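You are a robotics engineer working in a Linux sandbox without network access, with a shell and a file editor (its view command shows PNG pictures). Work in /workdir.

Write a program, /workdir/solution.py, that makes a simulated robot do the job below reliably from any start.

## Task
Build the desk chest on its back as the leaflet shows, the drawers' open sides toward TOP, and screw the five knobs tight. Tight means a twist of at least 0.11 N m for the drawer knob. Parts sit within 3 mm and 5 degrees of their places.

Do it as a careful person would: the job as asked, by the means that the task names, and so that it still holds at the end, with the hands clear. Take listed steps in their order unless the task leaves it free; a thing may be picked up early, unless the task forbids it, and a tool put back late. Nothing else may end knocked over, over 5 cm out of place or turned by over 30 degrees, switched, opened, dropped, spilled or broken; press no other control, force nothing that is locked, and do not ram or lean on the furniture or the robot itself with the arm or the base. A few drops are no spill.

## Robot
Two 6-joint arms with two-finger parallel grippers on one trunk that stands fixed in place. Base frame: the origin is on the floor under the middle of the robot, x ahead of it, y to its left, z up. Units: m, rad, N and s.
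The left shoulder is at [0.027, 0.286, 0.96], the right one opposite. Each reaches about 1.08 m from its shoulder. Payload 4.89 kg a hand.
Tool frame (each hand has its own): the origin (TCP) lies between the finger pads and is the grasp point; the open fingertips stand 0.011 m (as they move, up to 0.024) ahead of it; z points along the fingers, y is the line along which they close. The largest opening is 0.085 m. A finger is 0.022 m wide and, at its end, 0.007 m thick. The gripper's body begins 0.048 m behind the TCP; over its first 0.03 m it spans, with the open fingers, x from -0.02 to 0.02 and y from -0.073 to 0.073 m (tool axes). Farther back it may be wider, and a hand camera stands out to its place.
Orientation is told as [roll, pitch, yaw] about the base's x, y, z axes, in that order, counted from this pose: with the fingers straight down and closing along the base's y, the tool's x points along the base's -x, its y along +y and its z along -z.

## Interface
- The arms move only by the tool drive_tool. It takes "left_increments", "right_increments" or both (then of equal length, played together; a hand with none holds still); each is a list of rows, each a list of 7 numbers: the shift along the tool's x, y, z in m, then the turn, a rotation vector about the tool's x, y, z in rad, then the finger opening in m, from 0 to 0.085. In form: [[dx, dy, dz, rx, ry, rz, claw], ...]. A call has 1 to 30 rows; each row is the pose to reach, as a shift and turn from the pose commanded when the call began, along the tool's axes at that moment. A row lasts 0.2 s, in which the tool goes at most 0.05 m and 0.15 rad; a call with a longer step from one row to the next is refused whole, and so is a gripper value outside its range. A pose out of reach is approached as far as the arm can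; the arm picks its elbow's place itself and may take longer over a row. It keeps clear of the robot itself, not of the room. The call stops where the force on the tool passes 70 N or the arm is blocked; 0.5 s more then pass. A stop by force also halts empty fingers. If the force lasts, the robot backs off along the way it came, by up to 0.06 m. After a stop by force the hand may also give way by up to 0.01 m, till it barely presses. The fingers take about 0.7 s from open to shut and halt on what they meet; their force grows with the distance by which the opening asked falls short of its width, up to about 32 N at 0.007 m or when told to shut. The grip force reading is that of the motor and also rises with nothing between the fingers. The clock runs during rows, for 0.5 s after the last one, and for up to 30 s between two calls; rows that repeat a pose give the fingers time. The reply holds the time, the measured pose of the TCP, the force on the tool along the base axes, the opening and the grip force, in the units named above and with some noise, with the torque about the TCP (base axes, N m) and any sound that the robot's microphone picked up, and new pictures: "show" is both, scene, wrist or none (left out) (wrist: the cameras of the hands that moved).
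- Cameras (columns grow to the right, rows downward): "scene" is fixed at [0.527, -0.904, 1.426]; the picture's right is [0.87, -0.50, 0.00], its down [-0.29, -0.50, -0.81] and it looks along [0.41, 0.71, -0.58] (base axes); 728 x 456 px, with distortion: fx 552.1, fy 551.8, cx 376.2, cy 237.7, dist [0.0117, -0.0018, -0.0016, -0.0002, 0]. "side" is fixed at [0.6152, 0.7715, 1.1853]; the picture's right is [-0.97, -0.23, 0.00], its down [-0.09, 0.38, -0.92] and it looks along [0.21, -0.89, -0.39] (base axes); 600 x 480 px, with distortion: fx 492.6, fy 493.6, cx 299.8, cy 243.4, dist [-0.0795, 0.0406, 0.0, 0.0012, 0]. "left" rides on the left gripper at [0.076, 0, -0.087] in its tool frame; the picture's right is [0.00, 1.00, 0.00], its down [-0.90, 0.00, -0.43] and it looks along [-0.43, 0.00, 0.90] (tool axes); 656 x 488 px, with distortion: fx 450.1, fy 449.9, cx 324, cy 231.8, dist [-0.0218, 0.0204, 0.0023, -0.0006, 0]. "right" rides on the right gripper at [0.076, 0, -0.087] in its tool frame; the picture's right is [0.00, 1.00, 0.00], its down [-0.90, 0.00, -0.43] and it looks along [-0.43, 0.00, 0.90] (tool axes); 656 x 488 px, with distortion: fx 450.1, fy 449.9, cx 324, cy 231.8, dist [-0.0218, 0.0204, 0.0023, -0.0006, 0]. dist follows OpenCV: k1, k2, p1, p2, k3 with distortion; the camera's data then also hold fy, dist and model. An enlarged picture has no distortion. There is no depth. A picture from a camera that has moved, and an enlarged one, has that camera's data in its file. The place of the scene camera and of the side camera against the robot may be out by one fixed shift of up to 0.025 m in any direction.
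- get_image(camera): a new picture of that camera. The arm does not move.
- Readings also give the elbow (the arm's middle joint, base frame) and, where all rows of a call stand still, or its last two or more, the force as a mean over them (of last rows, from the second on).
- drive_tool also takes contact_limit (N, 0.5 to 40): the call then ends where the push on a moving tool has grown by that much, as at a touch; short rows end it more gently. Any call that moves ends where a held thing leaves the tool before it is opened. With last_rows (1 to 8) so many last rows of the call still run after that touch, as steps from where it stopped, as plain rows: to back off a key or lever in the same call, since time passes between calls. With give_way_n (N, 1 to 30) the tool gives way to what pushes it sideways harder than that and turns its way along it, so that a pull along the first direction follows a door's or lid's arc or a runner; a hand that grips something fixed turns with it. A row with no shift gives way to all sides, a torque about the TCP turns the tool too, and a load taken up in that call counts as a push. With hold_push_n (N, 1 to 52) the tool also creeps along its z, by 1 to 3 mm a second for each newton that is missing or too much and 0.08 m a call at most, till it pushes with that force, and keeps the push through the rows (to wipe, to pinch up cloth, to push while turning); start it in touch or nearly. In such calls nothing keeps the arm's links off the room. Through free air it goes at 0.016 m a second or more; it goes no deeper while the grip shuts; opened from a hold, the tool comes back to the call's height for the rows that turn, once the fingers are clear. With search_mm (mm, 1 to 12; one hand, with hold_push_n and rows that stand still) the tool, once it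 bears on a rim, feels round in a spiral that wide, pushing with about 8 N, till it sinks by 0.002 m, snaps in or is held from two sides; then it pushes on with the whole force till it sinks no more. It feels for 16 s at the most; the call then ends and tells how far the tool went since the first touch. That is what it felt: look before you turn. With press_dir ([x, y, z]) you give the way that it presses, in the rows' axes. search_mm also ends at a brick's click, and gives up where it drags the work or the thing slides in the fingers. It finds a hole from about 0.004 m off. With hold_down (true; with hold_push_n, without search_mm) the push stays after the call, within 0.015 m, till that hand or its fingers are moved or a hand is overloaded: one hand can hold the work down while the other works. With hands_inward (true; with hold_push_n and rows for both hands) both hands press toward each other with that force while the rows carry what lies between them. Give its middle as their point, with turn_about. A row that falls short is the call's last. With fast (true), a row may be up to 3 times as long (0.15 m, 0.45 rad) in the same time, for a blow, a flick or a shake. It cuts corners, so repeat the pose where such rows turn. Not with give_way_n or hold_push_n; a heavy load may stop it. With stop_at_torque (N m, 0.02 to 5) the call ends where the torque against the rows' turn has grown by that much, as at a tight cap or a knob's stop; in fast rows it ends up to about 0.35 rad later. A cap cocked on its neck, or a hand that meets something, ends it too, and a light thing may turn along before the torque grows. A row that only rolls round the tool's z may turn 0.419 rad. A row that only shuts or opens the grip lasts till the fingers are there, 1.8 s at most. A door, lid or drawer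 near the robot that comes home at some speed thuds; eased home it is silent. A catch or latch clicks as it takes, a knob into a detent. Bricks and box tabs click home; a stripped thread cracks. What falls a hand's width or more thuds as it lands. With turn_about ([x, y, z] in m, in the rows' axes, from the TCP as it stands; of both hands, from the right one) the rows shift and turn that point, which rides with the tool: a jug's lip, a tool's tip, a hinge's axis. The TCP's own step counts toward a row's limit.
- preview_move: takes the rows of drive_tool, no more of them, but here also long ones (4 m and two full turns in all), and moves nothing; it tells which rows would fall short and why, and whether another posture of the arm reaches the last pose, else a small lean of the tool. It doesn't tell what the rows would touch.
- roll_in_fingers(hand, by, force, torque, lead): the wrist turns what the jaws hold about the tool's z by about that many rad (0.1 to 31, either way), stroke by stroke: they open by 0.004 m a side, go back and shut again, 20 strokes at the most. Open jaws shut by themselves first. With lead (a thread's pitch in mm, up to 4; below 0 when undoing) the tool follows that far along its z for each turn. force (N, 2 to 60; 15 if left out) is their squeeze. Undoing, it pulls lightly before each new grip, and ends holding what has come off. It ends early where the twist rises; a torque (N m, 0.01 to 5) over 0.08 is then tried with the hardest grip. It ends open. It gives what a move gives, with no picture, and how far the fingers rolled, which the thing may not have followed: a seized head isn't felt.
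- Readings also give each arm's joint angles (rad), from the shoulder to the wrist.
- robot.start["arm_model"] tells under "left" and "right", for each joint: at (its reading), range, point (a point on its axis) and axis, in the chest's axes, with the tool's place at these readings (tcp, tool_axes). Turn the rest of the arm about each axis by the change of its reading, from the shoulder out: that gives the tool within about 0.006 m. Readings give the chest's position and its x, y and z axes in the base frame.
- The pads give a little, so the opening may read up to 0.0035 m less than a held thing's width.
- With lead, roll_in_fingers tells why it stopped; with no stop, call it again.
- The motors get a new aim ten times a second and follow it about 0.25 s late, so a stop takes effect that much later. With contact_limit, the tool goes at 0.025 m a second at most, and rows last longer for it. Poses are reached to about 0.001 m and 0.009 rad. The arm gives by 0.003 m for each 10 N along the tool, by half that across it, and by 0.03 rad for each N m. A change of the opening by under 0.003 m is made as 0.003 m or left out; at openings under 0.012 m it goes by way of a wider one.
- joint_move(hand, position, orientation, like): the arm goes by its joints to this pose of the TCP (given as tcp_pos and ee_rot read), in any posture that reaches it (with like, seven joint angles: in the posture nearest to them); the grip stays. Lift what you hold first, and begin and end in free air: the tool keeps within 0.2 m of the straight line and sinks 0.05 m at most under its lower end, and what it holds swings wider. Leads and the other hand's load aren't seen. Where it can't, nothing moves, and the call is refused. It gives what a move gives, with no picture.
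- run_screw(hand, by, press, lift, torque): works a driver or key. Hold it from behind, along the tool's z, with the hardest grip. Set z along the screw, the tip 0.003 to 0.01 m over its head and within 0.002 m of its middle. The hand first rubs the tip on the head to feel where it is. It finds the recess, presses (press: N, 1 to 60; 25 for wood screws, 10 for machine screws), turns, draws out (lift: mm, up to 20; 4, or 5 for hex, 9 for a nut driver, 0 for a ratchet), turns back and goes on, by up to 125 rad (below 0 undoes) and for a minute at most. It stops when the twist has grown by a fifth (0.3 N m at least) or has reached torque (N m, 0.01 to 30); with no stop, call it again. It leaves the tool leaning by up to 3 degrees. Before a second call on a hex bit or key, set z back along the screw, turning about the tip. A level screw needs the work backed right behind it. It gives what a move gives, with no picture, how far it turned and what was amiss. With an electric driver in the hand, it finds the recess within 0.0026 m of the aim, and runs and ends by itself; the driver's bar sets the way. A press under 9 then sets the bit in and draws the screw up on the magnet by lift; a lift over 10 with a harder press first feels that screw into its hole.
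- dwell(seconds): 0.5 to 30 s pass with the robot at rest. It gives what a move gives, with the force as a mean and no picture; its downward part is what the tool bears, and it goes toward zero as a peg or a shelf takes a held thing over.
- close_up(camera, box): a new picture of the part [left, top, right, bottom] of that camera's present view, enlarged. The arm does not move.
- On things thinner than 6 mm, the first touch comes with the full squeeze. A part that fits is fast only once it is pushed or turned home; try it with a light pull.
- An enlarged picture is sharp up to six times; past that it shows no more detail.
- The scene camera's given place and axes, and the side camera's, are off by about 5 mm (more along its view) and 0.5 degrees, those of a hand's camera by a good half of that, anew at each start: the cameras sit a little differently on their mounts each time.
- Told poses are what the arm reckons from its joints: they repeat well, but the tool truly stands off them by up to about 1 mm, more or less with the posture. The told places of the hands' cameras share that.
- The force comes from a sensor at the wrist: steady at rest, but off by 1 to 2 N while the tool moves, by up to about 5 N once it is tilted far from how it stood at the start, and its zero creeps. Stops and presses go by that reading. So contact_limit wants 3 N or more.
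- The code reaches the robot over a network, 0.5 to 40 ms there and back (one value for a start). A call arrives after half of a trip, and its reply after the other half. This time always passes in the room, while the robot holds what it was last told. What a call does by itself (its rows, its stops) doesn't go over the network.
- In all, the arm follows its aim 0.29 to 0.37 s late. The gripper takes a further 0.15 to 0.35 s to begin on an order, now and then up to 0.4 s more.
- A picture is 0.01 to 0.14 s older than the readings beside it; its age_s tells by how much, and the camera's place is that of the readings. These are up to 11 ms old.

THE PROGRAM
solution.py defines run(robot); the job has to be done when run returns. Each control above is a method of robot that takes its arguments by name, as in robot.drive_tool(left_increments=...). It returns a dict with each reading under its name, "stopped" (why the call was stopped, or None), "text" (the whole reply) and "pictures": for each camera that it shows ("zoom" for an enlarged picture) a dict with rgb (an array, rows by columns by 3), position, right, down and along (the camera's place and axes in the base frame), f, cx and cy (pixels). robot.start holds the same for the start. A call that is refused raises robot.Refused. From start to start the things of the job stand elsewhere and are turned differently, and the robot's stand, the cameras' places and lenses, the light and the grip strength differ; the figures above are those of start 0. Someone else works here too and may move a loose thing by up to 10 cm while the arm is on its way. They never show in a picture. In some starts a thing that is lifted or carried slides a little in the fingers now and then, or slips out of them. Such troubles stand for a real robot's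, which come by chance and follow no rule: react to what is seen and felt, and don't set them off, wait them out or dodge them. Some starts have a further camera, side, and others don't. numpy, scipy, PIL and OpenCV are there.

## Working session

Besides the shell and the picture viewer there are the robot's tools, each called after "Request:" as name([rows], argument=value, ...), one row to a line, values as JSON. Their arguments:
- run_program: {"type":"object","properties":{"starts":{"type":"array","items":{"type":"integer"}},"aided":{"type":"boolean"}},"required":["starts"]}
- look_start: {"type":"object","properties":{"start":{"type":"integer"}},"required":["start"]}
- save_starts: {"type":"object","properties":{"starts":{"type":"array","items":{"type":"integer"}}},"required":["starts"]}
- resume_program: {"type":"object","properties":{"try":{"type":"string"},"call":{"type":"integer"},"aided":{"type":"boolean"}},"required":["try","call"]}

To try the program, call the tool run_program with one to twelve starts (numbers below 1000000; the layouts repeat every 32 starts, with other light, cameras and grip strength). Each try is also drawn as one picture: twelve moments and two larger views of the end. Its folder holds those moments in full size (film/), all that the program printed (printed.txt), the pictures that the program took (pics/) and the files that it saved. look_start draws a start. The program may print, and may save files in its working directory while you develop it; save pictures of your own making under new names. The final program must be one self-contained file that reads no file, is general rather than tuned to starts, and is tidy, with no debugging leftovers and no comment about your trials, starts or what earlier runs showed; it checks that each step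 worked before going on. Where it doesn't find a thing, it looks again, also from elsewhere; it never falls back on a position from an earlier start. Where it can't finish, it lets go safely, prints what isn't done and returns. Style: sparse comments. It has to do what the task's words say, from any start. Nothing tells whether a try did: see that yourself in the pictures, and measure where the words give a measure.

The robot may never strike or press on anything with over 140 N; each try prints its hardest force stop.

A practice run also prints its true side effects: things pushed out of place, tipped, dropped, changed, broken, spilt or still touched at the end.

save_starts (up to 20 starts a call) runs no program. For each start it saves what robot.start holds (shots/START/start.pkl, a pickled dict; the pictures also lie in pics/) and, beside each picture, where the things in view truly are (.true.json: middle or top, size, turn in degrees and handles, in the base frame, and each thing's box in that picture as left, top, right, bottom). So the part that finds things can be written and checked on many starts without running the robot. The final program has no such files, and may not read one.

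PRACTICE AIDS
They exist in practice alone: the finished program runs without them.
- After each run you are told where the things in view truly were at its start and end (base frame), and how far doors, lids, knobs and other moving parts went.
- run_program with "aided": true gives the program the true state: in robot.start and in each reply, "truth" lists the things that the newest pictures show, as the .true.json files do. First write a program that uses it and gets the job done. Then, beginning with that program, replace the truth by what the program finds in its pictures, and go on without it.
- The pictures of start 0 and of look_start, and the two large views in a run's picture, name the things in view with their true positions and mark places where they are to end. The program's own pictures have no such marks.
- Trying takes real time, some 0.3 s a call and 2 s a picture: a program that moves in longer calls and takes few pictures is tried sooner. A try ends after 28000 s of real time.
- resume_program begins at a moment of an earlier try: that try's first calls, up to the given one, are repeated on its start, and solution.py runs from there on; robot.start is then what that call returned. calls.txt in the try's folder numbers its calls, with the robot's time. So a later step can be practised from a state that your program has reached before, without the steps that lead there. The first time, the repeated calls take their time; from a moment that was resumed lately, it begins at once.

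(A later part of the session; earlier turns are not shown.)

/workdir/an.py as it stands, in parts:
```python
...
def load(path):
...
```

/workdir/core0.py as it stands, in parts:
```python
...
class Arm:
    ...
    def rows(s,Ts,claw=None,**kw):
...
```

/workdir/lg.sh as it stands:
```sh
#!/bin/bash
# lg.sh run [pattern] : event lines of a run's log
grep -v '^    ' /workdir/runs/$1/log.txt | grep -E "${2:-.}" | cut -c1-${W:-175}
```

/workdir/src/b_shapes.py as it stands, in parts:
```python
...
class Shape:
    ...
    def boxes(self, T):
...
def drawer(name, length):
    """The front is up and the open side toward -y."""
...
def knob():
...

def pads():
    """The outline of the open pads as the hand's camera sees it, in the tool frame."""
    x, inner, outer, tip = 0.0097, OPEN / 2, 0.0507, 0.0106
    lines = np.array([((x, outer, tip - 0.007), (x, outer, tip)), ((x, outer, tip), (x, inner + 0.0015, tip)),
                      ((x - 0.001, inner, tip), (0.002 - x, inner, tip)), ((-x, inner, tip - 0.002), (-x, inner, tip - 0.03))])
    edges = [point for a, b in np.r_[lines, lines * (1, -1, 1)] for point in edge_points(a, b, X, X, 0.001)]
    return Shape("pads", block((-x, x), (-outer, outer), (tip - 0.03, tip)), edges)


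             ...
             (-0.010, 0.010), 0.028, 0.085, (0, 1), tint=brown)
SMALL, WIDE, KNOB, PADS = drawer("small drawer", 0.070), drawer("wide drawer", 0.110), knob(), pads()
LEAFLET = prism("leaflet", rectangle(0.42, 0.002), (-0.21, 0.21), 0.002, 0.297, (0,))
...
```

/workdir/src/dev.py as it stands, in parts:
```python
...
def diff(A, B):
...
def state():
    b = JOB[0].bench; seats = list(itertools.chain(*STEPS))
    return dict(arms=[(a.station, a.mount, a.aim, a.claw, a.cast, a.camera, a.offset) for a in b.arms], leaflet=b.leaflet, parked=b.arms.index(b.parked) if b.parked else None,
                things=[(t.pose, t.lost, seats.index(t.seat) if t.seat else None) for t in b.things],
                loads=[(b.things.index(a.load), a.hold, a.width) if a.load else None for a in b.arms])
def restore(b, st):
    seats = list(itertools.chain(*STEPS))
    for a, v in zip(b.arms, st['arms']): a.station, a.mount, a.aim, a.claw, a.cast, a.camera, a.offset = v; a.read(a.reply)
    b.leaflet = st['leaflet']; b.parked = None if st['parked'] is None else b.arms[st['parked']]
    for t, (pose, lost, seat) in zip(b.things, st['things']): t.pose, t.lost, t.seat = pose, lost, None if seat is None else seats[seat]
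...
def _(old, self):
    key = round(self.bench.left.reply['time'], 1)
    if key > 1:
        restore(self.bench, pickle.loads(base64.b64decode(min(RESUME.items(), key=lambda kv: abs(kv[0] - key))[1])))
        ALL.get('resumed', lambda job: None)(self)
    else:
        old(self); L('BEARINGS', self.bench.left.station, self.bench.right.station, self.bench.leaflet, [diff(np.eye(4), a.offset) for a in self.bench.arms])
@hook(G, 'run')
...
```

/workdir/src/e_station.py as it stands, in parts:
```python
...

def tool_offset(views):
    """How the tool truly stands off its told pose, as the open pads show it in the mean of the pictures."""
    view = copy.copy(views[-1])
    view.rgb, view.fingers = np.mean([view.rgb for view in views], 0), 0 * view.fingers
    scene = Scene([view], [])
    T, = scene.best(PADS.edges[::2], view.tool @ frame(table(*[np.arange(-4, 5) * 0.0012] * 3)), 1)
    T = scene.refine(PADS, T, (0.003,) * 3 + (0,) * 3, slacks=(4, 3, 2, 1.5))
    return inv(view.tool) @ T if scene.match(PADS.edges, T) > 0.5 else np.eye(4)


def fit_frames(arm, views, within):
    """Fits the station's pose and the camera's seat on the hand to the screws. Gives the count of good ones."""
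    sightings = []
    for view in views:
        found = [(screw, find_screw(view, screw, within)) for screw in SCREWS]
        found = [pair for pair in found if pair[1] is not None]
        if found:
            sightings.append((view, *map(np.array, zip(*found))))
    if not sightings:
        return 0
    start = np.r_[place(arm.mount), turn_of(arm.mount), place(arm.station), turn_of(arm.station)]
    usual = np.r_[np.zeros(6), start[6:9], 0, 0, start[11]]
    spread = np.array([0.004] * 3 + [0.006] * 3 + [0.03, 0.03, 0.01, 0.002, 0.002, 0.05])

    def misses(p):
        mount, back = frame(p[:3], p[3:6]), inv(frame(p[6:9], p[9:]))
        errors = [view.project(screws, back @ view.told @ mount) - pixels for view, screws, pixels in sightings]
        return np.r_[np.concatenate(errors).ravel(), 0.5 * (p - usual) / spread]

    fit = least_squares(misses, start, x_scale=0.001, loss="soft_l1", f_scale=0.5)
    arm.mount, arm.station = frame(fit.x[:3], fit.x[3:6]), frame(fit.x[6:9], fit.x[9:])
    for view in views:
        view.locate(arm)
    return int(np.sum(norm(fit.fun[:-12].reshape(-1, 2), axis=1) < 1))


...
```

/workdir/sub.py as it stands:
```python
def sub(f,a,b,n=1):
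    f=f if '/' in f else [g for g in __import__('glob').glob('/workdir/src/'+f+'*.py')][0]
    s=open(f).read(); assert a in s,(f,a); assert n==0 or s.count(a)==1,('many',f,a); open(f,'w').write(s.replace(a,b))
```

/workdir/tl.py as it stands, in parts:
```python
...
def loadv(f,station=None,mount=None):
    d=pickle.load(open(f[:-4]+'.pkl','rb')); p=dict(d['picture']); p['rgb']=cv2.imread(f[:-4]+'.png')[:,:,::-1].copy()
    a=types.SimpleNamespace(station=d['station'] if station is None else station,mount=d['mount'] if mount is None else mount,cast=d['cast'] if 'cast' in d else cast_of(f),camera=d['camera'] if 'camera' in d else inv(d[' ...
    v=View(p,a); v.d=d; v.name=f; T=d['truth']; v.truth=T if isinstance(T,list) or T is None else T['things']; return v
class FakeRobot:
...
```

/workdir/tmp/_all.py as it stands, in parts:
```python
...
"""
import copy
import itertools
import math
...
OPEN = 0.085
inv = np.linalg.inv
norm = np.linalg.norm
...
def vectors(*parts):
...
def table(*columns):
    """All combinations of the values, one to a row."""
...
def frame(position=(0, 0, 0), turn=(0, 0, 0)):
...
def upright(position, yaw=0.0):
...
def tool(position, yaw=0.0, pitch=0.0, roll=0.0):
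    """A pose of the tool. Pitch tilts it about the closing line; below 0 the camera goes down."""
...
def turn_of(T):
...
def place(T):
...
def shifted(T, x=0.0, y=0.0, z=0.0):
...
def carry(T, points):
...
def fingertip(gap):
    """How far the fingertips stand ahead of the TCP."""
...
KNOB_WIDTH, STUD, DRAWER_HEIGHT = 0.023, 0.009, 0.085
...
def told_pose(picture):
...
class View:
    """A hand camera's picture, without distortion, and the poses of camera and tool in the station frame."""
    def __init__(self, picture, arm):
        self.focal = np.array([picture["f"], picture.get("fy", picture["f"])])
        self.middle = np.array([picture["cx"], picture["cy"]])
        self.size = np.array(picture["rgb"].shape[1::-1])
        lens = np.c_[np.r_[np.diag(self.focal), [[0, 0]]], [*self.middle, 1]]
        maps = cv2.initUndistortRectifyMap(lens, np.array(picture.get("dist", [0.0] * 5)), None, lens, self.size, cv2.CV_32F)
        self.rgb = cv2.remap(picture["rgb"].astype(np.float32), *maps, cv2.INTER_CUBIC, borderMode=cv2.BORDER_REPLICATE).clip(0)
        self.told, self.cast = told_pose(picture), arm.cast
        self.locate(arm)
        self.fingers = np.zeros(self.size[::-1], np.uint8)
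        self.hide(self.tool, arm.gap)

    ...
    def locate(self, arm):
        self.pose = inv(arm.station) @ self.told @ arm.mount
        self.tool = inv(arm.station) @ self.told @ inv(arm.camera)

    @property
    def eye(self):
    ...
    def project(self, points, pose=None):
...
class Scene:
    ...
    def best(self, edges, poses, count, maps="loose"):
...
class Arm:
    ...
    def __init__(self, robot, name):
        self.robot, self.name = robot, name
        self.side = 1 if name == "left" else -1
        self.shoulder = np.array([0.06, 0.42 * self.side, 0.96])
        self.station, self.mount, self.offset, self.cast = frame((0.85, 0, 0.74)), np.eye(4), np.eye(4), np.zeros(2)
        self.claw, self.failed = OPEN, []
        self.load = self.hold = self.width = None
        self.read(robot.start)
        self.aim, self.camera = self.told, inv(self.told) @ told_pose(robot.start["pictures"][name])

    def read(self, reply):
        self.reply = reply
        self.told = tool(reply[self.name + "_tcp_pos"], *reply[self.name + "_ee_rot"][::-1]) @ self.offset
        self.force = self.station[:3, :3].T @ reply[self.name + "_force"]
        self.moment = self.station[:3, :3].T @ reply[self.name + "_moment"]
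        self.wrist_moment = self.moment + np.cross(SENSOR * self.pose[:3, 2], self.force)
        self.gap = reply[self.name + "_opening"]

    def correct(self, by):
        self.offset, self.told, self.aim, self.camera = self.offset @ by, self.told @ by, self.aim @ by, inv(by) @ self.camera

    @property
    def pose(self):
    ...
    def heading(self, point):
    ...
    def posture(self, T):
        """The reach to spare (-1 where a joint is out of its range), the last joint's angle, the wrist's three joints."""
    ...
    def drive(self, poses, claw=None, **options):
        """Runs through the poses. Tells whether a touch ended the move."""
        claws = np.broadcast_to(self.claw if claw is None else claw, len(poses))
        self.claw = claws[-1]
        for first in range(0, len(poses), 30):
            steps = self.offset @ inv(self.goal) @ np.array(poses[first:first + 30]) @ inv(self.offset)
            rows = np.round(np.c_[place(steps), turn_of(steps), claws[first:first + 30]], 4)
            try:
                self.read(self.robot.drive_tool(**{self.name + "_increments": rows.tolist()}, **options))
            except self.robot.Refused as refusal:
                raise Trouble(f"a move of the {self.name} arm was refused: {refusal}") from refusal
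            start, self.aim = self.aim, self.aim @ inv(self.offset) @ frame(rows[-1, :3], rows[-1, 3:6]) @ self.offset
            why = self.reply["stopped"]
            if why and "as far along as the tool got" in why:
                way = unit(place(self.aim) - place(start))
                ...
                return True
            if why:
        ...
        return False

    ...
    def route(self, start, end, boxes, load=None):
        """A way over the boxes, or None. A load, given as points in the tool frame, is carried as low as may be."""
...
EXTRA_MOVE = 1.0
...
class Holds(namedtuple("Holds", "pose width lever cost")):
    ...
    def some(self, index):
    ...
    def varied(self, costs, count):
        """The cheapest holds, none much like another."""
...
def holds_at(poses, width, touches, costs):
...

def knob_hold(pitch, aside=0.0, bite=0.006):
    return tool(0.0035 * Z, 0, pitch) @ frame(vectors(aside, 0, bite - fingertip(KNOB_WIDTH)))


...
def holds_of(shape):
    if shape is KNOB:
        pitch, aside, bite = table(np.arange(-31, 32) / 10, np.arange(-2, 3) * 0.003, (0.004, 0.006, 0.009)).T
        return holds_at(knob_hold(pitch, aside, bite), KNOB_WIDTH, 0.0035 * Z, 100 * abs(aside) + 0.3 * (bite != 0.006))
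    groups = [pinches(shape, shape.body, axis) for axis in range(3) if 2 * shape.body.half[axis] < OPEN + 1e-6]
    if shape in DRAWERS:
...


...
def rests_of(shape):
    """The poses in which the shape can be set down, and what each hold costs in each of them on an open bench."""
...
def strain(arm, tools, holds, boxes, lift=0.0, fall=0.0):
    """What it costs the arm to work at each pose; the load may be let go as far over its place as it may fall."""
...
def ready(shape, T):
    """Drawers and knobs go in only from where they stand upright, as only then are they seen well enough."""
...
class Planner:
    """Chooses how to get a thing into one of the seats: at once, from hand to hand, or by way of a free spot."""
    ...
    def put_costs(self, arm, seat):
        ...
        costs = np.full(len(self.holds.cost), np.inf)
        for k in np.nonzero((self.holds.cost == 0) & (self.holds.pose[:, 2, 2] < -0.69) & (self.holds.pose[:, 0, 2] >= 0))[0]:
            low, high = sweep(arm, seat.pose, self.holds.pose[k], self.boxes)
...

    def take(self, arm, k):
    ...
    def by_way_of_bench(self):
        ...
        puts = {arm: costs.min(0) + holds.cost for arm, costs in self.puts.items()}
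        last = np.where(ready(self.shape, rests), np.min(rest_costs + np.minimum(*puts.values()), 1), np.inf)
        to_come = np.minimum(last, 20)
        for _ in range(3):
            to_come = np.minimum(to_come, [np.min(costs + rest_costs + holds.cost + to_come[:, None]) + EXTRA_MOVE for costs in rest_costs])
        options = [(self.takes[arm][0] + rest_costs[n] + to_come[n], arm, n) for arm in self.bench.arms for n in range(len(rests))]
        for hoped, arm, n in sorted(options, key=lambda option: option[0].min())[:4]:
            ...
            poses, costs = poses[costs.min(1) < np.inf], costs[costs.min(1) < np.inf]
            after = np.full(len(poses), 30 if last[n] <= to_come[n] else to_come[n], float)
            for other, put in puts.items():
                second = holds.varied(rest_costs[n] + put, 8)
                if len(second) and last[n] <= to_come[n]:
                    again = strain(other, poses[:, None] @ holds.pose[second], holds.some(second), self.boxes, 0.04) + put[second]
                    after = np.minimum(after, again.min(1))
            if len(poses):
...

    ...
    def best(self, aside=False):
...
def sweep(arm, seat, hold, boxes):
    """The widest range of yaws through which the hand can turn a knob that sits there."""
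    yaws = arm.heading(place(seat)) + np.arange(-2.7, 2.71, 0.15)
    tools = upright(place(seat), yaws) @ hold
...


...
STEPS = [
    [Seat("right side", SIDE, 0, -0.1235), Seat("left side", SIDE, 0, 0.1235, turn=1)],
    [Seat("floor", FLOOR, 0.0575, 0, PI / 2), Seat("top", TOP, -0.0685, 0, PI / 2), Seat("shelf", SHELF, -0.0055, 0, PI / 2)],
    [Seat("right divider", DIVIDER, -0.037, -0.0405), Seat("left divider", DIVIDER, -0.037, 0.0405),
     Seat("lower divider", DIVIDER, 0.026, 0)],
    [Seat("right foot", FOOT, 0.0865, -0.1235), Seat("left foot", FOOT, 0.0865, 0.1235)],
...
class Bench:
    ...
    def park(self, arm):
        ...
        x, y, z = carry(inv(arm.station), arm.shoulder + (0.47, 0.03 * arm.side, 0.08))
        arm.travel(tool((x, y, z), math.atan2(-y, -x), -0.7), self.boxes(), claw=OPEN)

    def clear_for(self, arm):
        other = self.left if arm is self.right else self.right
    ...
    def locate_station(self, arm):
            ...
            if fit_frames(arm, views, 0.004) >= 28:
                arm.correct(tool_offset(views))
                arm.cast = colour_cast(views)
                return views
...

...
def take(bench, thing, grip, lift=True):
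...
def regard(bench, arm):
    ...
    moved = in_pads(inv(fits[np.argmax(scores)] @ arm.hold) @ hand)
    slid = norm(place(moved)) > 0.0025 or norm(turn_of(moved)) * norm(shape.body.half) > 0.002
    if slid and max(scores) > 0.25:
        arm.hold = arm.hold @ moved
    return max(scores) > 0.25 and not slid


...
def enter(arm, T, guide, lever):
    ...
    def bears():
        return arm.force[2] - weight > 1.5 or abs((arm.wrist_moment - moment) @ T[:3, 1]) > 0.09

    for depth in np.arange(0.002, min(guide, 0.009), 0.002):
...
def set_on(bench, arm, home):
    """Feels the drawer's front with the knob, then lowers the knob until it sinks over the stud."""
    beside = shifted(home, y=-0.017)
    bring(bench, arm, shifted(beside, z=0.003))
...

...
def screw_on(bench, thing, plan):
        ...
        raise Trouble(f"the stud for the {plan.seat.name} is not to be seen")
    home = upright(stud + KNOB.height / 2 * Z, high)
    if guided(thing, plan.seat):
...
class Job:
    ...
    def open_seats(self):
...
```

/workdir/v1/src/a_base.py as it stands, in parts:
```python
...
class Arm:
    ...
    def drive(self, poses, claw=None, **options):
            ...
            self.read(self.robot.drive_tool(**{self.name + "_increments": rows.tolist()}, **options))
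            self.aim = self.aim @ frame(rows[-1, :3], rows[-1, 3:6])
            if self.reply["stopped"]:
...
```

```bash
cd /workdir && python3 - <<'E'
from sub import sub
import re
sub('c_','''        self.told, self.cast = told_pose(picture), arm.cast
''','''        self.told, self.cast = arm.told, arm.cast
''')
sub('c_','''        self.pose = inv(arm.station) @ self.told @ arm.mount
        self.tool = inv(arm.station) @ self.told @ inv(arm.camera)
''','''        self.tool = inv(arm.station) @ self.told
        self.pose = self.tool @ arm.camera @ arm.mount
''')
s=open('src/e_station.py').read(); a=s.index('def tool_offset'); b=s.index('def fit_frames'); open('src/e_station.py','w').write(s[:a]+s[b:])
sub('e_',"mount, back = frame(p[:3], p[3:6]), inv(frame(p[6:9], p[9:]))\n        errors = [view.project(screws, back @ view.told @ mount)","camera, back = arm.camera @ frame(p[:3], p[3:6]), inv(frame(p[6:9], p[9:]))\n        errors = [view.project(screws, back @ view.told @ camera)")
s=open('src/b_shapes.py').read(); a=s.index('def pads()'); b=s.index('SLOTS = '); open('src/b_shapes.py','w').write(s[:a]+s[b:])
sub('b_','SMALL, WIDE, KNOB, PADS = drawer("small drawer", 0.070), drawer("wide drawer", 0.110), knob(), pads()','SMALL, WIDE, KNOB = drawer("small drawer", 0.070), drawer("wide drawer", 0.110), knob()')
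sub('a_','import copy\n','')
sub('d_','self.station, self.mount, self.offset, self.cast = frame((0.85, 0, 0.74)), np.eye(4), np.eye(4), np.zeros(2)','self.station, self.mount, self.cast = frame((0.85, 0, 0.74)), np.eye(4), np.zeros(2)')
sub('d_','[::-1]) @ self.offset\n','[::-1])\n')
sub('d_','''    def correct(self, by):
        self.offset, self.told, self.aim, self.camera = self.offset @ by, self.told @ by, self.aim @ by, inv(by) @ self.camera

''','')
sub('d_','steps = self.offset @ inv(self.goal) @ np.array(poses[first:first + 30]) @ inv(self.offset)','steps = inv(self.goal) @ np.array(poses[first:first + 30])')
sub('d_','self.aim @ inv(self.offset) @ frame(rows[-1, :3], rows[-1, 3:6]) @ self.offset','self.aim @ frame(rows[-1, :3], rows[-1, 3:6])')
sub('g_','                arm.correct(tool_offset(views))\n','')
sub('g_','self.boxes(), claw=OPEN)\n\n    def clear_for','self.boxes(), claw=OPEN, stay=2)\n\n    def clear_for')
sub('dev','a.cast, a.camera, a.offset) for','a.cast, a.camera) for')
sub('dev','a.cast, a.camera, a.offset = v; a.read(a.reply)','a.cast, a.camera = v[:6]; a.read(a.reply)')
sub('dev',", [diff(np.eye(4), a.offset) for a in self.bench.arms])",")")
s=open('tl.py').read()
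s=s.replace("    v=View(p,a);","    a.told=d['station']@d['tool'] if len(d.get('state',{}).get('arms',[[]])[0])==6 else told_pose(p)@inv(a.camera)\n    v=View(p,a);")
open('tl.py','w').write(s)
E
grep -n "offset\b" src/*.py | grep -v offsets; W=190 ./lg.sh 035_start6 | awk '/knob/ || f{f=1; print}' | grep -v -E "^ (votes|last look)" | awk '/PLAN knob/{f=1} f' | head -90
```

```text
src/d_arm.py:61:        offset = self.side * np.arcsin(0.134 / np.maximum(norm(wrist[..., :2], axis=-1), 0.2))
src/d_arm.py:62:        azimuth = np.arctan2(wrist[..., 1], wrist[..., 0]) + offset
PLAN knob T[-0.152   0.0532  0.0121][ 0.   -0.    0.54]  0.43 l w23 tip[ 0  0 -2] tilt0.00 -> knob 1
 stud 2 [-0.4  0.6]
 regard 202 True s0.51/0.54 d[-1.8  0.1  1.7][0 3 0]  truth[ -48 -275 -123] y-13.0 t0
 screw True 126s -3.113 2.287
 check 205_home_l knob seated s0.61 vis0.60 d[ 0.  -0.   0.4][-1  3  0] truth[ -48 -291  -96] y-13.0 t0
ADVANCE call 753 open 4
 check 207_study_r knob ok s0.63 vis0.60 d[-1.2 -0.4  0.3][   0    0 1223] truth[ 162 -121   -2] y-13.0 t0
PLAN knob T[-0.184  -0.111   0.0119][ 0.   -0.    1.95]  0.42 r w23 tip[ 0  0 -2] tilt0.00 -> knob 2
 stud 2 [-0.3 -0.4]
 regard 212 True s0.56/0.58 d[-1.4  0.   1.3][ 0 37  0]  truth[ -48 -153 -124] y-13.0 t0
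 screw True 127s -2.284 3.116
 check 215_home_r knob seated s0.62 vis0.59 d[-0.1  0.2  1.4][-5  3  0] truth[ -48 -171  -97] y-13.0 t0
ADVANCE call 829 open 3
 check 217_study_r knob ok s0.67 vis0.60 d[ 0.2  0.9 -0.1][    0     0 -2021] truth[ 1  0 -1] y-13.0 t0
PLAN knob T[-0.0224 -0.2318  0.012 ][ 0.   -0.    1.67]  0.81 r w23 tip[ 1  0 -2] tilt0.20 -> knob 3
 stud 2 [-0.4  0.8]
 regard 222 True s0.54/0.54 d[-0.5  0.   0.2][0 5 0]  truth[0 1 0] y92.0 t0
 screw True 184s -0.761 1.939
 check 225_home_r knob seated s0.64 vis0.60 d[-0.3 -0.3  1.7][-11  -1   0] truth[ 1  1 -1] y91.0 t0
ADVANCE call 932 open 2
 check 227_study_r knob ok s0.66 vis0.59 d[-0.6  0.2  1.4][  0   0 197] truth[-21 405  94] y91.0 t0
PLAN knob T[-0.0151 -0.3249  0.0131][ 0.   -0.    2.45]  0.42 r w23 tip[ 0  0 -2] tilt0.00 -> knob 4
 stud 2 [-0.4  0.5]
TROUBLE a knob slipped out of the fingers
 search 237_rev_r knob [-0.115 -0.324  0.03 ] [0.77, 0.54, 0.31] T[-0.0708 -0.3497  0.0107][ 0.    0.   -2.71] truth[ 35 430  96] y91.0 t0 2s
 search 241_close_r knob [-0.071 -0.35   0.011] [0.46, 0.33, 0.31] T[-0.0709 -0.3499  0.032 ][-0.   -0.   -2.51] truth[ 35 430  75] y91.0 t0 2s
 check 237_rev_r knob ok s0.76 vis0.58 d[-0.1 -0.  -0.2][   0    0 1855] truth[ 35 430  96] y91.0 t0
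 check 237_rev_r knob ok s0.68 vis0.60 d[ 0.9  1.5 -0.1][    0     0 -1409] truth[ 47 450  95] y91.0 t0
ADVANCE call 972 open 2
 check 243_study_r knob ok s0.69 vis0.59 d[-0.3 -0.2  0.7][    0     0 -1117] truth[ 46 450  94] y91.0 t0
PLAN knob T[-0.0819 -0.37    0.0124][ 0.  -0.   0.8] aside 2.71 r w23 tip[ 0  0 -2] tilt0.00 -> T[ 0.025  -0.32    0.0115][0. 0. 0.]
 regard 246 True s0.56/0.56 d[ 0.3  0.  -0.3][0 9 0]  truth[-61 400  70] y91.0 t0
ADVANCE call 990 open 2
 check 248_study_r knob ok s0.64 vis0.60 d[0.3 0.5 0.1][   -1     0 -1585] truth[-61 400  94] y91.0 t0
PLAN knob T[ 0.0255 -0.3196  0.0129][-0.   -0.   -1.58]  0.44 r w23 tip[ 0  0 -2] tilt0.00 -> knob 4
 stud 2 [-0.6  0.4]
 regard 253 True s0.59/0.59 d[0.2 0.  0.2][  0 -17   0]  truth[  1  97 -29] y91.0 t0
 screw True 140s -2.189 3.211
 check 256_home_r knob seated s0.62 vis0.60 d[-0.2 -0.7  1.2][-8  4  0] truth[ 0 81 -1] y92.0 t0
ADVANCE call 1074 open 1
 check 258_study_r knob ok s0.77 vis0.65 d[ 0.4  0.1 -0.4][    0     0 -3139] truth[ 34 431  95] y92.0 t0
PLAN knob T[-0.071  -0.3501  0.0113][ 0.    0.   -1.42]  22.94 r w23 tip[0 0 7] tilt0.04 -> T[ 0.025  -0.32    0.0115][ 0. -0. -0.]
 regard 261 False s0.32/0.51 d[  3.3   0.  -17.7][  0 -79   0] TAKEN truth[-61 401  88] y92.0 t0
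ADVANCE call 1092 open 1
 check 263_study_r knob ok s0.71 vis0.65 d[ 0.3  0.2 -0.9][  -3    2 1714] truth[-62 401  95] y92.0 t0
PLAN knob T[ 0.0249 -0.32    0.0119][ 0.    0.   -1.72]  22.80 r w23 tip[0 0 7] tilt0.04 -> T[ 0.025  -0.32    0.0115][ 0. -0. -0.]
 regard 266 True s0.58/0.58 d[-0.1 -0.   0.2][0 1 0]  truth[-62 400  70] y92.0 t0
ADVANCE call 1110 open 1
 check 268_study_r knob ok s0.75 vis0.65 d[ 0.3  0.4 -0.3][   1   -1 2128] truth[-61 400  95] y92.0 t0
PLAN knob T[ 0.0247 -0.3197  0.0122][ 0.    0.   -2.13]  10.06 r w23 tip[5 0 3] tilt0.94 -> T[ 0.075  -0.28    0.0115][0.   1.57 0.  ]
 regard 271 True s0.67/0.67 d[0.5 0.1 0.1][0 1 0]  truth[-112  360   71] y92.0 t0
ADVANCE call 1128 open 1
 check 273_study_r knob ok s0.64 vis0.63 d[ 1.3 -2.5  1.2][  -56    75 -3140] truth[-113  363   95] y92.0 t0
PLAN knob T[ 0.0765 -0.2827  0.0123][ 2.23 -0.05  2.16]  6.57 r w23 tip[6 0 4] tilt0.00 -> T[ 0.075  -0.28    0.0115][0.   1.57 0.  ]
 regard 276 True s0.60/0.60 d[0.3 0.2 0. ][0 1 0]  truth[-112  361   70] y92.0 t0
ADVANCE call 1146 open 1
 check 278_study_r knob ok s0.65 vis0.62 d[-0.5  2.7  0.2][  -30     4 -3136] truth[-112  358   94] y92.0 t0
PLAN knob T[ 0.0755 -0.2775  0.0126][ 2.24 -0.01  2.2 ]  6.54 r w23 tip[6 0 4] tilt0.01 -> T[ 0.075  -0.28    0.0115][0.   1.57 0.  ]
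 regard 281 True s0.59/0.59 d[-0.1  0.1 -0.3][0 0 0]  truth[-112  361   70] y92.0 t0
ADVANCE call 1164 open 1
 check 283_study_r knob ok s0.62 vis0.63 d[1.  0.4 0.4][  -50    21 -3138] truth[-113  360   95] y92.0 t0
PLAN knob T[ 0.0759 -0.2796  0.0117][ 2.25 -0.02  2.18]  6.58 r w23 tip[6 0 4] tilt0.00 -> T[ 0.075  -0.28    0.0115][0.   1.57 0.  ]
 regard 286 True s0.57/0.57 d[-0.1  0.2 -0.1][0 1 0]  truth[-113  361   71] y92.0 t0
ADVANCE call 1182 open 1
 check 288_study_r knob ok s0.63 vis0.63 d[-0.2 -0.1 -0.2][  -44     9 -3136] truth[-112  361   95] y92.0 t0
PLAN knob T[ 0.0751 -0.2799  0.0121][ 2.25 -0.    2.19]  6.56 r w23 tip[6 0 4] tilt0.00 -> T[ 0.075  -0.28    0.0115][0.   1.57 0.  ]
 regard 291 True s0.57/0.60 d[-0.   0.2  0.5][  0 -22   0]  truth[-112  360   70] y92.0 t0
ADVANCE call 1200 open 1
 check 293_study_r knob ok s0.62 vis0.63 d[ 0.2  0.1 -0. ][  60   19 3140] truth[-112  360   95] y92.0 t0
PLAN knob T[ 0.0754 -0.2798  0.0119][-2.25 -0.02 -2.17]  6.59 r w23 tip[6 0 4] tilt0.01 -> T[ 0.075  -0.28    0.0115][0.   1.57 0.  ]
TROUBLE a knob slipped out of the fingers
 search 301_rev_r knob [ 0.076 -0.28   0.03 ] [0.67, 0.39, 0.21] T[ 0.0616 -0.279   0.0108][ 1.85 -0.16  2.36] truth[-98 360  96] y92.0 t0 2s
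 search 305_close_r knob [ 0.062 -0.279  0.011] [0.6, 0.38, 0.34] T[ 0.061  -0.2811  0.0132][ 1.81 -0.23  2.31] truth[-98 362  94] y92.0 t0 1s
 check 301_rev_r knob ok s0.66 vis0.43 d[-1.4 -2.6 -0.5][111   0  27] truth[-98 359  95] y92.0 t0
ADVANCE call 1236 open 1
 check 307_study_r knob ok s0.57 vis0.44 d[0.2 1.9 0.1][-105    0  -26] truth[-98 361  95] y92.0 t0
PLAN knob T[ 0.0613 -0.2804  0.012 ][ 1.82 -0.22  2.31]  6.53 r w23 tip[-6  0  3] tilt0.17 -> T[ 0.075  -0.28    0.0115][ 0.   -1.57  0.  ]
TROUBLE a knob slipped out of the fingers
 search 315_rev_r knob [ 0.069 -0.277  0.03 ] [0.63, 0.48, 0.37] T[ 0.0665 -0.1871  0.0106][ 1.25 -0.87  1.6 ] truth[-103  268   96] y92.0 t0 2s
 search 319_close_r knob [ 0.067 -0.187  0.011] [0.57, 0.35, 0.26] T[ 0.0659 -0.188   0.0121][ 1.24 -0.88  1.58] truth[-103  269   95] y92.0 t0 1s
 check 315_rev_r knob ok s0.63 vis0.39 d[-1.2 -0.8 -0.9][46  0 11] truth[-103  268   96] y92.0 t0
ADVANCE call 1272 open 1
 check 321_study_r knob ok s0.62 vis0.48 d[2.7 1.5 1.2][-65   0 -16] truth[-102  269   93] y92.0 t0
PLAN knob T[ 0.0652 -0.1882  0.0137][ 1.23 -0.89  1.56]  4.51 r w23 tip[-5  0  0] tilt0.37 -> T[ 0.05   -0.24    0.0115][-0.   -0.   -1.57]
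 regard 324 True s0.53/0.53 d[-0.7 -0.  -0.6][ 0 -9  0]  truth[-87 321  70] y92.0 t0
ADVANCE call 1291 open 1
 check 326_study_r knob ok s0.69 vis0.60 d[-2.1  0.  -0.6][   3   -3 2874] truth[-87 318  94] y92.0 t0
PLAN knob T[ 0.0497 -0.2376  0.0127][ 0.  -0.   1.3]  0.48 r w23 tip[ 1  0 -2] tilt0.10 -> knob 5
 stud 2 [-0.6 -0.1]
 regard 331 True s0.56/0.59 d[-1.1  0.   1.2][ 0 15  0]  truth[  1 179 -28] y92.0 t0
```

```bash
cd /workdir && cat tmp/c3.py | head -20; cat tmp/p2.py
```

```text
exec(open('/workdir/tl.py').read())
seats=list(itertools.chain(*STEPS))
def bench_of(v):
    st=v.d['state']; b=Bench(FakeRobot()); b.leaflet=st['leaflet']
    for t,(p,l,s) in zip(b.things,st['things']): t.pose,t.lost,t.seat=p,l,None if s is None else seats[s]
    k,ld=[(k,l) for k,l in enumerate(st['loads']) if l][0]
    b.things[ld[0]].pose=v.tool@inv(ld[1])
    return b,b.things[ld[0]]
for run in sys.argv[1:]:
    txt=open(f'runs/{run}/log.txt').read()
    for part in txt.split('\nPLAN ')[1:]:
        m=re.search(r' regard (\d+)',part); head=part.split('\n')[0]
        if not m or '-> T' in head or 'side' in head: continue
        v=loadv(glob.glob(f'runs/{run}/{int(m.group(1))-1:03d}_*.png')[0]); b,th=bench_of(v)
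        edges=np.concatenate([np.stack([carry(t.pose,t.shape.edges[:,0])]+[t.shape.edges[:,k]@t.pose[:3,:3].T for k in (1,2,3)],1) for t in b.things if t.seat and t.shape is not KNOB and t.shape not in DRAWERS])
        sh=types.SimpleNamespace(edges=edges); sc=Scene([v],b.known())
        T=sc.refine(sh,np.eye(4),(0.003,0.003,0,0,0,0.005),frame(place(th.pose)),(10,7,5,3,2))
        d=place(T@th.pose)-place(th.pose)
        print(run[-2:],v.name[-5],head.split('->')[1][:14].ljust(14),'yaw%5.2f'%yaw_of(v.tool@DOWN),'drift',(d[:2]*1000).round(1),'%3.0f'%(yaw_of(T)*1000),'n',sc.sights[0].trace(edges,T)[2].sum(),'fails',part.count('enter failed'),'NO' if 'TROUBLE' in part else '')
exec(open('/workdir/tl.py').read())
import json
OS={0:(0.899,-0.1),4:(0.899,-0.1),5:(0.899,-0.05),6:(0.849,0),15:(0.849,0),9:(0.849,0.05)}
for k in (1,8,11,14): OS[k]=(0.849,-0.1)
for k in (2,3,7,10,12,13): OS[k]=(0.849,-0.05)
def setup(n,O=None):
    job=Job(FakeRobot(n)); b=job.bench; S=frame((*OS[n],0.74))
    for a in b.arms: a.station=S if O is None else frame((*O,0.74))
    d=json.load(open(glob.glob(f'/workdir/shots/{n}/pics/*scene.true.json')[0])); d=d if isinstance(d,list) else d['things']
    for t in d:
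        sh={'small drawer':SMALL,'wide drawer':WIDE,'drawer knob':KNOB}.get(t['name'])
        if sh:
            th=next(x for x in b.things if x.lost and x.shape is sh); th.lost=False
            th.pose=upright((*(np.array(t['centre'][:2])-OS[n]),sh.height/2),np.radians(t['yaw']))
    b.leaflet=upright((0.17,0.1,0))@frame(turn=0.52*Y)@upright(LEAFLET.body.half*Z,PI/2)
    return job,b
def desc(g):
    z=g.hold[:3,2]; tip=carry(g.hold,(0,0,fingertip(g.width)))
    return '%s w%.0f tip%s tilt%.2f'%(g.arm.name[0],g.width*1000,np.round(tip*1000).astype(int),np.arccos(-g.tool[2,2]))
def show(b,th,plan,t):
    if plan is None: print('   NO PLAN',th.shape.name); return
    a=plan.take.arm; boxes=b.boxes(th)
    park=tool(carry(inv(a.station),a.shoulder+(0.45,0.05*a.side,0.08)))
    r0=a.route(park,backed(plan.take.tool),b.boxes())
    end=plan.meeting@plan.take.hold if plan.meeting is not None else shifted(plan.put.tool,z=0.025+(th.shape.guide if plan.seat else 0))
    a.width=plan.take.width; load=carry(inv(plan.take.hold),th.shape.core); t1=time.time()
    r1=a.route(shifted(plan.take.tool,z=0.018),end,boxes,load)
    print('  %-13s %.2f %s %s'%(th.shape.name,plan.cost,desc(plan.take),'' if np.allclose(plan.take.tool,plan.take.pose@plan.take.hold) else 'LEAN %.2f'%norm(turn_of(plan.take.tool@inv(plan.take.pose@plan.take.hold)))),'->',('HAND '+desc(plan.put) if plan.meeting is not None else plan.seat.name if plan.seat else 'spot %s up%s'%(place(plan.put.pose).round(2),plan.put.pose[2,:3].round())), 'R',None if r0 is None else len(r0),None if r1 is None else (len(r1),round(carry(r1,load)[...,2].min(1).mean(),3)),'%.1f+%.1fs'%(t1-t,time.time()-t1))
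def play(job,b,steps):
    for step in steps:
        for _ in range(14):
            seats=[s for s in step if s in job.open_seats()]
            things=[t for t in b.things if not t.seat and not t.lost and set(t.seats)&set(seats)]
            if not things: break
            if step in STEPS[-2:]: things.sort(key=lambda t:norm(place(t.pose)[:2]))
            th=things[0]; t=time.time(); plan=Planner(b,th,[s for s in th.seats if s in seats][:1 if th.shape is KNOB else 5]).best(); show(b,th,plan,t)
            if plan is None: th.lost=True; continue
            th.pose=plan.put.pose; th.seat=plan.seat
if __name__=='__main__':
  for n in map(int,sys.argv[1:]):
    print('layout',n,OS[n]); job,b=setup(n); play(job,b,STEPS)
```

```bash
cd /workdir && cat >> tl.py <<'E'
def bench_at(f):
    st=pickle.load(open(f,'rb')); st=st.get('state',st); seats=list(itertools.chain(*STEPS)); job=Job(FakeRobot()); b=job.bench; b.leaflet=st['leaflet']
    for a,v in zip(b.arms,st['arms']): a.station,a.mount,a.aim=v[:3]; a.told=a.aim
    for t,(p,l,s) in zip(b.things,st['things']): t.pose,t.lost,t.seat=p,l,None if s is None else seats[s]
    return job,b
E
cat > tmp/k1.py <<'E'
exec(open('/workdir/tl.py').read())
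job,b=bench_at('runs/035_start6/state_1146.pkl')
th=[t for t in b.things if not t.seat][0]; print(th.pose)
P=Planner(b,th,job.open_seats()); rests,rc=rests_of(KNOB); H=P.holds
for n,r in enumerate(rests):
    c=P.takes[b.right][0]+rc[n]; print(n,r[2,:3],np.isfinite(rc[n]).sum(),np.isfinite(c).sum(),c.min())
k=np.nonzero(np.isfinite(rc[0]+rc[3]))[0]; print(k,(rc[0]+rc[3])[k],P.takes[b.right][0][k])
for p in P.by_way_of_bench(): print(p.cost,p.put.pose[2,:3])
E
python3 tmp/k1.py
```

```text
[[ 0.0006  0.0026  1.      0.0753]
 [-0.0051  1.     -0.0026 -0.2801]
 [-1.     -0.0051  0.0006  0.0121]
 [ 0.      0.      0.      1.    ]]
0 [0. 0. 1.] 265 0 inf
1 [0. 1. 0.] 0 0 inf
2 [ 0. -1.  0.] 0 0 inf
3 [-1.  0.  0.] 189 102 0.5929287690426699
4 [1. 0. 0.] 185 0 inf
5 [ 0.  0. -1.] 82 1 3.9457361829534765
[351 354 355 357 366 369 370 372 381 384 385 387 388 399 400 401 402 403] [2.5352 2.4284 2.7603 2.8303 2.5541 2.3041 2.5772 2.4246 2.6637 2.2355 2.4627 2.2347 2.5889 2.2223 2.4099 3.2889 2.156  2.3505] [inf inf inf inf inf inf inf inf inf inf inf inf inf inf inf inf inf inf]
6.532901322466508 [-1.  0.  0.]
25.748507147405665 [ 0.  0. -1.]
```

```bash
cd /workdir && W=200 ./lg.sh 035_start0 | awk '/PLAN knob/{f=1} f' | grep -E "PLAN|TROUBLE|screw|ADV" ; n=$(grep -n "has no way" runs/035_start0/log.txt | head -1 | cut -d: -f1); sed -n "$((n-4)),$((n+1))p" runs/035_start0/log.txt | cut -c1-200;  n=$(grep -n "find its stud" runs/035_start0/log.txt | head -1 | cut -d: -f1); sed -n "$((n-52)),$((n-38))p" runs/035_start0/log.txt | cut -c1-200
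```

```text
PLAN knob T[-0.2059  0.0084  0.0117][ 0.   -0.    0.08]  1.19 r w23 tip[ 2  0 -2] tilt0.30 -> knob 1
 screw True 167s -0.486 1.314
ADVANCE call 677 open 4
PLAN knob T[-0.1989 -0.0995  0.0121][-0.   -0.   -0.13]  0.80 r w23 tip[ 1  0 -2] tilt0.10 -> knob 2
 screw True 154s -0.910 1.490
ADVANCE call 754 open 3
PLAN knob T[-0.1143 -0.2109  0.0118][ 0.   -0.    0.32]  0.68 r w23 tip[ 1  0 -2] tilt0.10 -> knob 3
 screw True 152s -1.037 1.963
ADVANCE call 831 open 2
PLAN knob T[-0.0042 -0.4483  0.0122][-0.   -0.   -1.68]  0.47 r w23 tip[ 0  0 -2] tilt0.00 -> knob 4
 screw True 127s -2.321 3.079
ADVANCE call 906 open 1
PLAN knob T[ 0.0818 -0.4975  0.0124][ 0.   -0.    1.13]  0.62 r w23 tip[ 1  0 -2] tilt0.20 -> knob 5
TROUBLE the right arm has no way to [-0.034 -0.098  0.154]
ADVANCE call 942 open 1
PLAN knob T[ 0.0511 -0.3596  0.0115][ 0.  -0.   0.1]  0.53 r w23 tip[ 1  0 -2] tilt0.10 -> knob 5
TROUBLE a knob does not find its stud
ADVANCE call 1027 open 1
PLAN knob T[ 0.0503 -0.3199  0.012 ][ 0.   -0.    0.09]  0.52 r w23 tip[ 1  0 -2] tilt0.10 -> knob 5
 screw True 126s -2.411 2.989
    917 r t1926 1 T[ 0.0695 -0.4935  0.0813][-0.02 -0.2  -0.26] e [ 0.5  0.5 -0.3  2.4 -2.1  2.8] F [0.5 0.4 0.2] M [0.01 0.09 0.  ] b0.03 g 0.0432 m0.044 
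    918 r t1928 10 T[ 0.0788 -0.4966  0.0323][-0.02 -0.2  -0.26] e [ 0.2  0.1 -0.3  2.4 -2.1  2.8] F [0.4 0.5 0.4] M [-0.    0.06 -0.01] b0.01 g 0.0432 m0.038 
    919 r t1930 1 T[ 0.0788 -0.4965  0.0324][-0.02 -0.2  -0.26] e [ 0.3  0.2 -0.2  2.4 -2.1  2.8] F [0.5 0.4 0.6] M [0.03 0.08 0.  ] b0.01 g 0.0227 m0.038 
    920 r t1932 4 T[ 0.0785 -0.4965  0.0498][-0.02 -0.2  -0.26] e [-0.   0.2 -0.8  2.4 -2.1  2.8] F [ 0.5  0.5 -0.5] M [-0.    0.06 -0.02] b0.02 g 0.0227 m0.037 
TROUBLE the right arm has no way to [-0.034 -0.098  0.154]
    921 r t1935 12 T[ 0.0474 -0.3598  0.0561][ 0.  -0.2 -0. ] e [ 0.5  0.2 -0.3  0.8 -0.2 -1.3] F [ 0.3  0.4 -1. ] M [ 0.01  0.02 -0.01] b0.01 g 0.0227 m0.084 
 last look d[-0.  0.  0.][0 0 0]
    953 r t1976 1 T[ 0.0439 -0.3589  0.0812][-0.   -0.1  -0.07] e [-0.5  0.2 -0.5  2.8 -0.8  3.8] F [ 0.5  0.7 -0.1] M [-0.04  0.06  0.  ] b-0.01 g 0.0429 m0.061 
    954 r t1979 10 T[ 0.0491 -0.3596  0.0322][-0.   -0.1  -0.07] e [-0.3 -0.2  0.3  2.8 -0.8  3.8] F [0.4 0.5 0.3] M [-0.02  0.04  0.  ] b-0.02 g 0.0429 m0.060 
    955 r t1981 1 T[ 0.0491 -0.3597  0.0322][-0.   -0.1  -0.08] e [-0.3 -0.2  0.3  2.8  0.2 -3.2] F [1.1 0.9 0.3] M [-0.05  0.12  0.  ] b-0.04 g 0.0227 m0.060 
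    956 r t1983 4 T[ 0.0495 -0.359   0.0498][-0.   -0.1  -0.08] e [ 0.2  0.4 -0.1  2.8  0.2 -3.2] F [ 0.4  0.5 -1.3] M [-0.02  0.04 -0.03] b0.01 g 0.0227 m0.059 
    957 r t1989 29 T[-0.0352 -0.0984  0.1554][ 0.15 -0.02  2.98] e [ 0.1 -0.2  0.1  2.5 -2.5 -6.5] F [ 0.3  0.2 -0.9] M [ 0.01  0.04 -0.01] b0.01 g 0.0227 m0.048 
 regard 235 True s0.53/0.56 d[ 0.1 -0.1  0.4][  0 -20   0]  truth[  2 182 -28] y-91.0 t0
    960 r t1991 3 T[-0.0351 -0.0982  0.1341][ 0.15 -0.02  2.99] e [ 0.2 -0.  -0.2  2.7 -1.5  2.5] F [ 0.4  0.9 -0.8] M [-0.06  0.05  0.  ] b0.01 g 0.0227 m0.053 
    961 r t1993 8 T[-0.0347 -0.098   0.1275][ 0.15 -0.02  2.99] e [ 0.6  0.2  8.2  2.7 -1.5  2.5] F [-0.2  0.4  0.3] M [-0.01  0.02  0.  ] b-0.06 g 0.0227 m0.054 in row 7 (right hand): the force on th
    962 r t1995 6 T[-0.0349 -0.0812  0.144 ][ 0.15 -0.02  2.99] e [ 0.3 -0.  -0.5  2.7 -1.5  2.5] F [ 0.3  0.  -1.1] M [ 0.06  0.05 -0.02] b0.00 g 0.0227 m0.046 
    964 r t1996 1 T[-0.0357 -0.0808  0.1405][ 0.15 -0.02  2.99] e [ 0.2  0.3  0.   2.7 -1.5  2.5] F [ 0.4 -0.1 -1. ] M [ 0.06  0.07 -0.02] b-0.00 g 0.0227 m0.048 
    965 r t1999 11 T[-0.0352 -0.081   0.1364][ 0.15 -0.02  2.99] e [ 0.7  0.1  4.4  4.6 -1.8  2.3] F [-0.5  0.2  7.2] M [0.01 0.11 0.  ] b-0.29 g 0.0227 m0.048 
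    966 r t2000 1 T[-0.0354 -0.0809  0.1409][ 0.15 -0.02  2.99] e [ 0.5  0.2 -0.6  2.8 -0.5  2.5] F [ 0.5  0.2 -1.5] M [ 0.01  0.07 -0.02] b0.02 g 0.0227 m0.047 
    967 r t2000 1 T[-0.0343 -0.0806  0.1401][ 0.15 -0.02  2.99] e [ 0.4  0.5 -0.4  2.7 -1.5  2.5] F [ 0.3  0.1 -1.2] M [ 0.01  0.04 -0.01] b0.02 g 0.0227 m0.046 
    968 r t2003 11 T[-0.0339 -0.0808  0.1361][ 0.15 -0.02  2.99] e [ 0.8  0.3  4.1  4.6 -1.8  2.3] F [-0.6 -0.3  6.7] M [ 0.08  0.12 -0.01] b-0.31 g 0.0227 m0.047 
```

```bash
cd /workdir && cat > tmp/k2.py <<'E'
exec(open('/workdir/tl.py').read())
job,b=bench_at('runs/035_start0/state_906.pkl')
th=[t for t in b.things if not t.seat][0]; a=b.right; a.width=0.023
P=Planner(b,th,job.open_seats()); p=P.best(); low,high=sweep(a,p.seat.pose,p.take.hold,b.boxes(th)); print(low,high)
start=shifted(p.take.tool,z=0.018); end=shifted(upright(place(p.seat.pose),high),y=-0.017,z=0.028)@p.take.hold
print(a.posture(start)[:2],a.posture(end)[:2], a.route(start,end,b.boxes(th),carry(inv(p.take.hold),KNOB.core)) is None)
E
python3 tmp/k2.py
```

```text
-2.410926561251417 2.98907343874858
(array(0.0381), np.float64(0.049662420103356426)) (array(-1.), np.float64(2.9008475690175297)) True
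```

```bash
cd /workdir && python3 - <<'E'
from sub import sub
sub('f_','''def knob_hold(pitch, aside=0.0, bite=0.006):
    return tool(0.0035 * Z, 0, pitch) @ frame(vectors(aside, 0, bite - fingertip(KNOB_WIDTH)))
''','''def knob_holds():
    """Holds on the head; those that cost less than 0.4 are deep and central enough to screw with."""
    pitch, height, aside, bite = table(np.arange(-31, 32) / 10, (0.0035, 0.0015), (-0.003, 0, 0.003), (0.004, 0.006, 0.0085, 0.011)).T
    poses = tool(height[:, None] * Z, 0, pitch) @ frame(vectors(aside, 0, bite - fingertip(KNOB_WIDTH)))
    return holds_at(poses, KNOB_WIDTH, 0.0035 * Z, 60 * (0.011 - bite) + 0.5 * ((aside != 0) | (height < 0.003)))
''')
sub('f_','''        pitch, aside, bite = table(np.arange(-31, 32) / 10, np.arange(-2, 3) * 0.003, (0.004, 0.006, 0.009)).T
        return holds_at(knob_hold(pitch, aside, bite), KNOB_WIDTH, 0.0035 * Z, 100 * abs(aside) + 0.3 * (bite != 0.006))
''','''        return knob_holds()
''')
sub('f_','np.nonzero((self.holds.cost == 0) &','np.nonzero((self.holds.cost < 0.4) &')
sub('f_','np.arange(-2.7, 2.71, 0.15)','np.arange(-2.55, 2.56, 0.15)')
sub('f_','''        last = np.where(ready(self.shape, rests), np.min(rest_costs + np.minimum(*puts.values()), 1), np.inf)
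        to_come = np.minimum(last, 20)
        for _ in range(3):
            to_come = np.minimum(to_come, [np.min(costs + rest_costs + holds.cost + to_come[:, None]) + EXTRA_MOVE for costs in rest_costs])
''','''        to_come = np.full(len(rests), 20.0)

        def onward(n, put):
            """What it costs to go on from a rest with each hold: into the seat or by another rest."""
            others = np.delete(rest_costs + to_come[:, None], n, 0).min(0) + holds.cost + EXTRA_MOVE
            return np.minimum(others, put) if ready(self.shape, rests[n]) else others

        for n in 4 * list(range(len(rests))):
            to_come[n] = min(20, np.min(rest_costs[n] + onward(n, np.minimum(*puts.values()))))
''')
sub('f_','''            after = np.full(len(poses), 30 if last[n] <= to_come[n] else to_come[n], float)
            for other, put in puts.items():
                second = holds.varied(rest_costs[n] + put, 8)
                if len(second) and last[n] <= to_come[n]:
                    again = strain(other, poses[:, None] @ holds.pose[second], holds.some(second), self.boxes, 0.04) + put[second]
''','''            after = np.full(len(poses), 30.0)
            for other, put in puts.items():
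                rest = onward(n, put)
                second = holds.varied(rest_costs[n] + rest, 8)
                if len(second):
                    again = strain(other, poses[:, None] @ holds.pose[second], holds.some(second), self.boxes, 0.04) + rest[second]
''')
sub('f_','''                rest = onward(n, put)
                second = holds.varied(rest_costs[n] + rest, 8)''','''                later = onward(n, put)
                second = holds.varied(rest_costs[n] + later, 8)''')
sub('f_','+ rest[second]','+ later[second]')
# regard
sub('h_','''    slid = norm(place(moved)) > 0.0025 or norm(turn_of(moved)) * norm(shape.body.half) > 0.002
    if slid and max(scores) > 0.25:
        arm.hold = arm.hold @ moved
    return max(scores) > 0.25 and not slid
''','''    slip = max(norm(place(moved)), norm(turn_of(moved)) * norm(shape.body.half))
    if max(scores) > 0.3 and slip > 0.001 or max(scores) > 0.25 and slip > 0.002:
        arm.hold = arm.hold @ moved
    return max(scores) > 0.25 and slip < 0.002
''')
sub('h_','''        return arm.force[2] - weight > 1.5 or abs((arm.wrist_moment - moment) @ T[:3, 1]) > 0.09
''','''        tipping = lever > 0.075 and abs((arm.wrist_moment - moment) @ T[:3, 1]) > 0.09
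        return tipping or arm.force[2] - weight > np.clip(0.15 / lever, 1.5, 5)
''')
sub('i_','beside = shifted(home, y=-0.017)','beside = home @ frame(-0.016 * X)')
sub('i_','home = upright(stud + KNOB.height / 2 * Z, high)','home = upright(stud + KNOB.height / 2 * Z, np.clip(arm.heading(stud), low + 0.5, high))')
E
python3 tmp/k1.py | tail -4; time python3 tmp/p2.py 0 9 | grep -E "knob|layout|drawer"
```

```text
5 [ 0.  0. -1.] 116 2 3.54684624982801
[556 560 561 568 572 580 584 585 592 596 604 608 609 610 616 620 621 632 633 634 644 645] [2.5352 2.4284 2.7603 2.6454 2.8379 2.5541 2.3041 2.5772 2.6432 2.5383 2.6637 2.2355 2.4627 3.3542 2.7359 2.3827 2.9164 2.2223 2.4099 3.0114 2.3211 2.6572] [inf inf inf inf inf inf inf inf inf inf inf inf inf inf inf inf inf inf inf inf inf inf]
7.376355457721102 [-1.  0.  0.]
14.65070486237776 [ 0.  0. -1.]
layout 0 (0.899, -0.1)
  small drawer  2.97 r w70 tip[  0 -10  26] tilt0.52  -> drawer 3 R 23 (68, np.float64(0.079)) 2.7+0.1s
  small drawer  1.59 r w70 tip[ 0  0 26] tilt0.13  -> drawer 4 R 13 (15, np.float64(0.112)) 1.0+0.1s
  wide drawer   8.00 r w5 tip[-53 -20 -26] tilt0.39  -> spot [-0.05 -0.24  0.04] up[0. 0. 1.] R 17 (14, np.float64(0.095)) 2.2+0.1s
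  wide drawer   3.00 r w50 tip[ 0  0 26] tilt0.39  -> drawer 2 R 15 (13, np.float64(0.115)) 0.8+0.1s
  wide drawer   3.19 r w50 tip[11  0 26] tilt0.65  -> drawer 1 R 25 (23, np.float64(0.103)) 0.6+0.2s
  small drawer  1.78 r w70 tip[ 0  0 26] tilt0.13  -> drawer 5 R 18 (18, np.float64(0.079)) 0.6+0.1s
  knob          1.44 r w23 tip[ 3  0 -5] tilt0.30  -> knob 1 R 12 (19, np.float64(0.117)) 0.4+0.1s
layout 9 (0.849, 0.05)
  small drawer  2.04 r w70 tip[ 0 -5 26] tilt0.26  -> drawer 3 R 14 (19, np.float64(0.109)) 1.6+0.1s
  wide drawer   8.50 r w6 tip[ 4 -7 51] tilt0.70  -> spot [-0.   -0.28  0.04] up[0. 0. 1.] R 23 (14, np.float64(0.055)) 1.4+0.2s
  wide drawer   3.01 r w50 tip[ 0  0 26] tilt0.39  -> drawer 2 R 22 (54, np.float64(0.078)) 1.0+0.2s
  small drawer  1.72 r w70 tip[ 0  0 26] tilt0.13  -> drawer 4 R 11 (31, np.float64(0.087)) 1.4+0.1s
  wide drawer   3.25 r w50 tip[11  0 26] tilt0.65  -> drawer 1 R 25 (67, np.float64(0.048)) 0.6+0.1s
  small drawer  1.72 r w70 tip[ 0  0 26] tilt0.13  -> drawer 5 R 11 (25, np.float64(0.06)) 0.8+0.1s
  knob          1.63 l w23 tip[ 4  0 -4] tilt0.50  -> knob 1 R 24 (27, np.float64(0.086)) 0.4+0.1s
real	0m37.672s
user	1m3.540s
sys	0m0.990s
```

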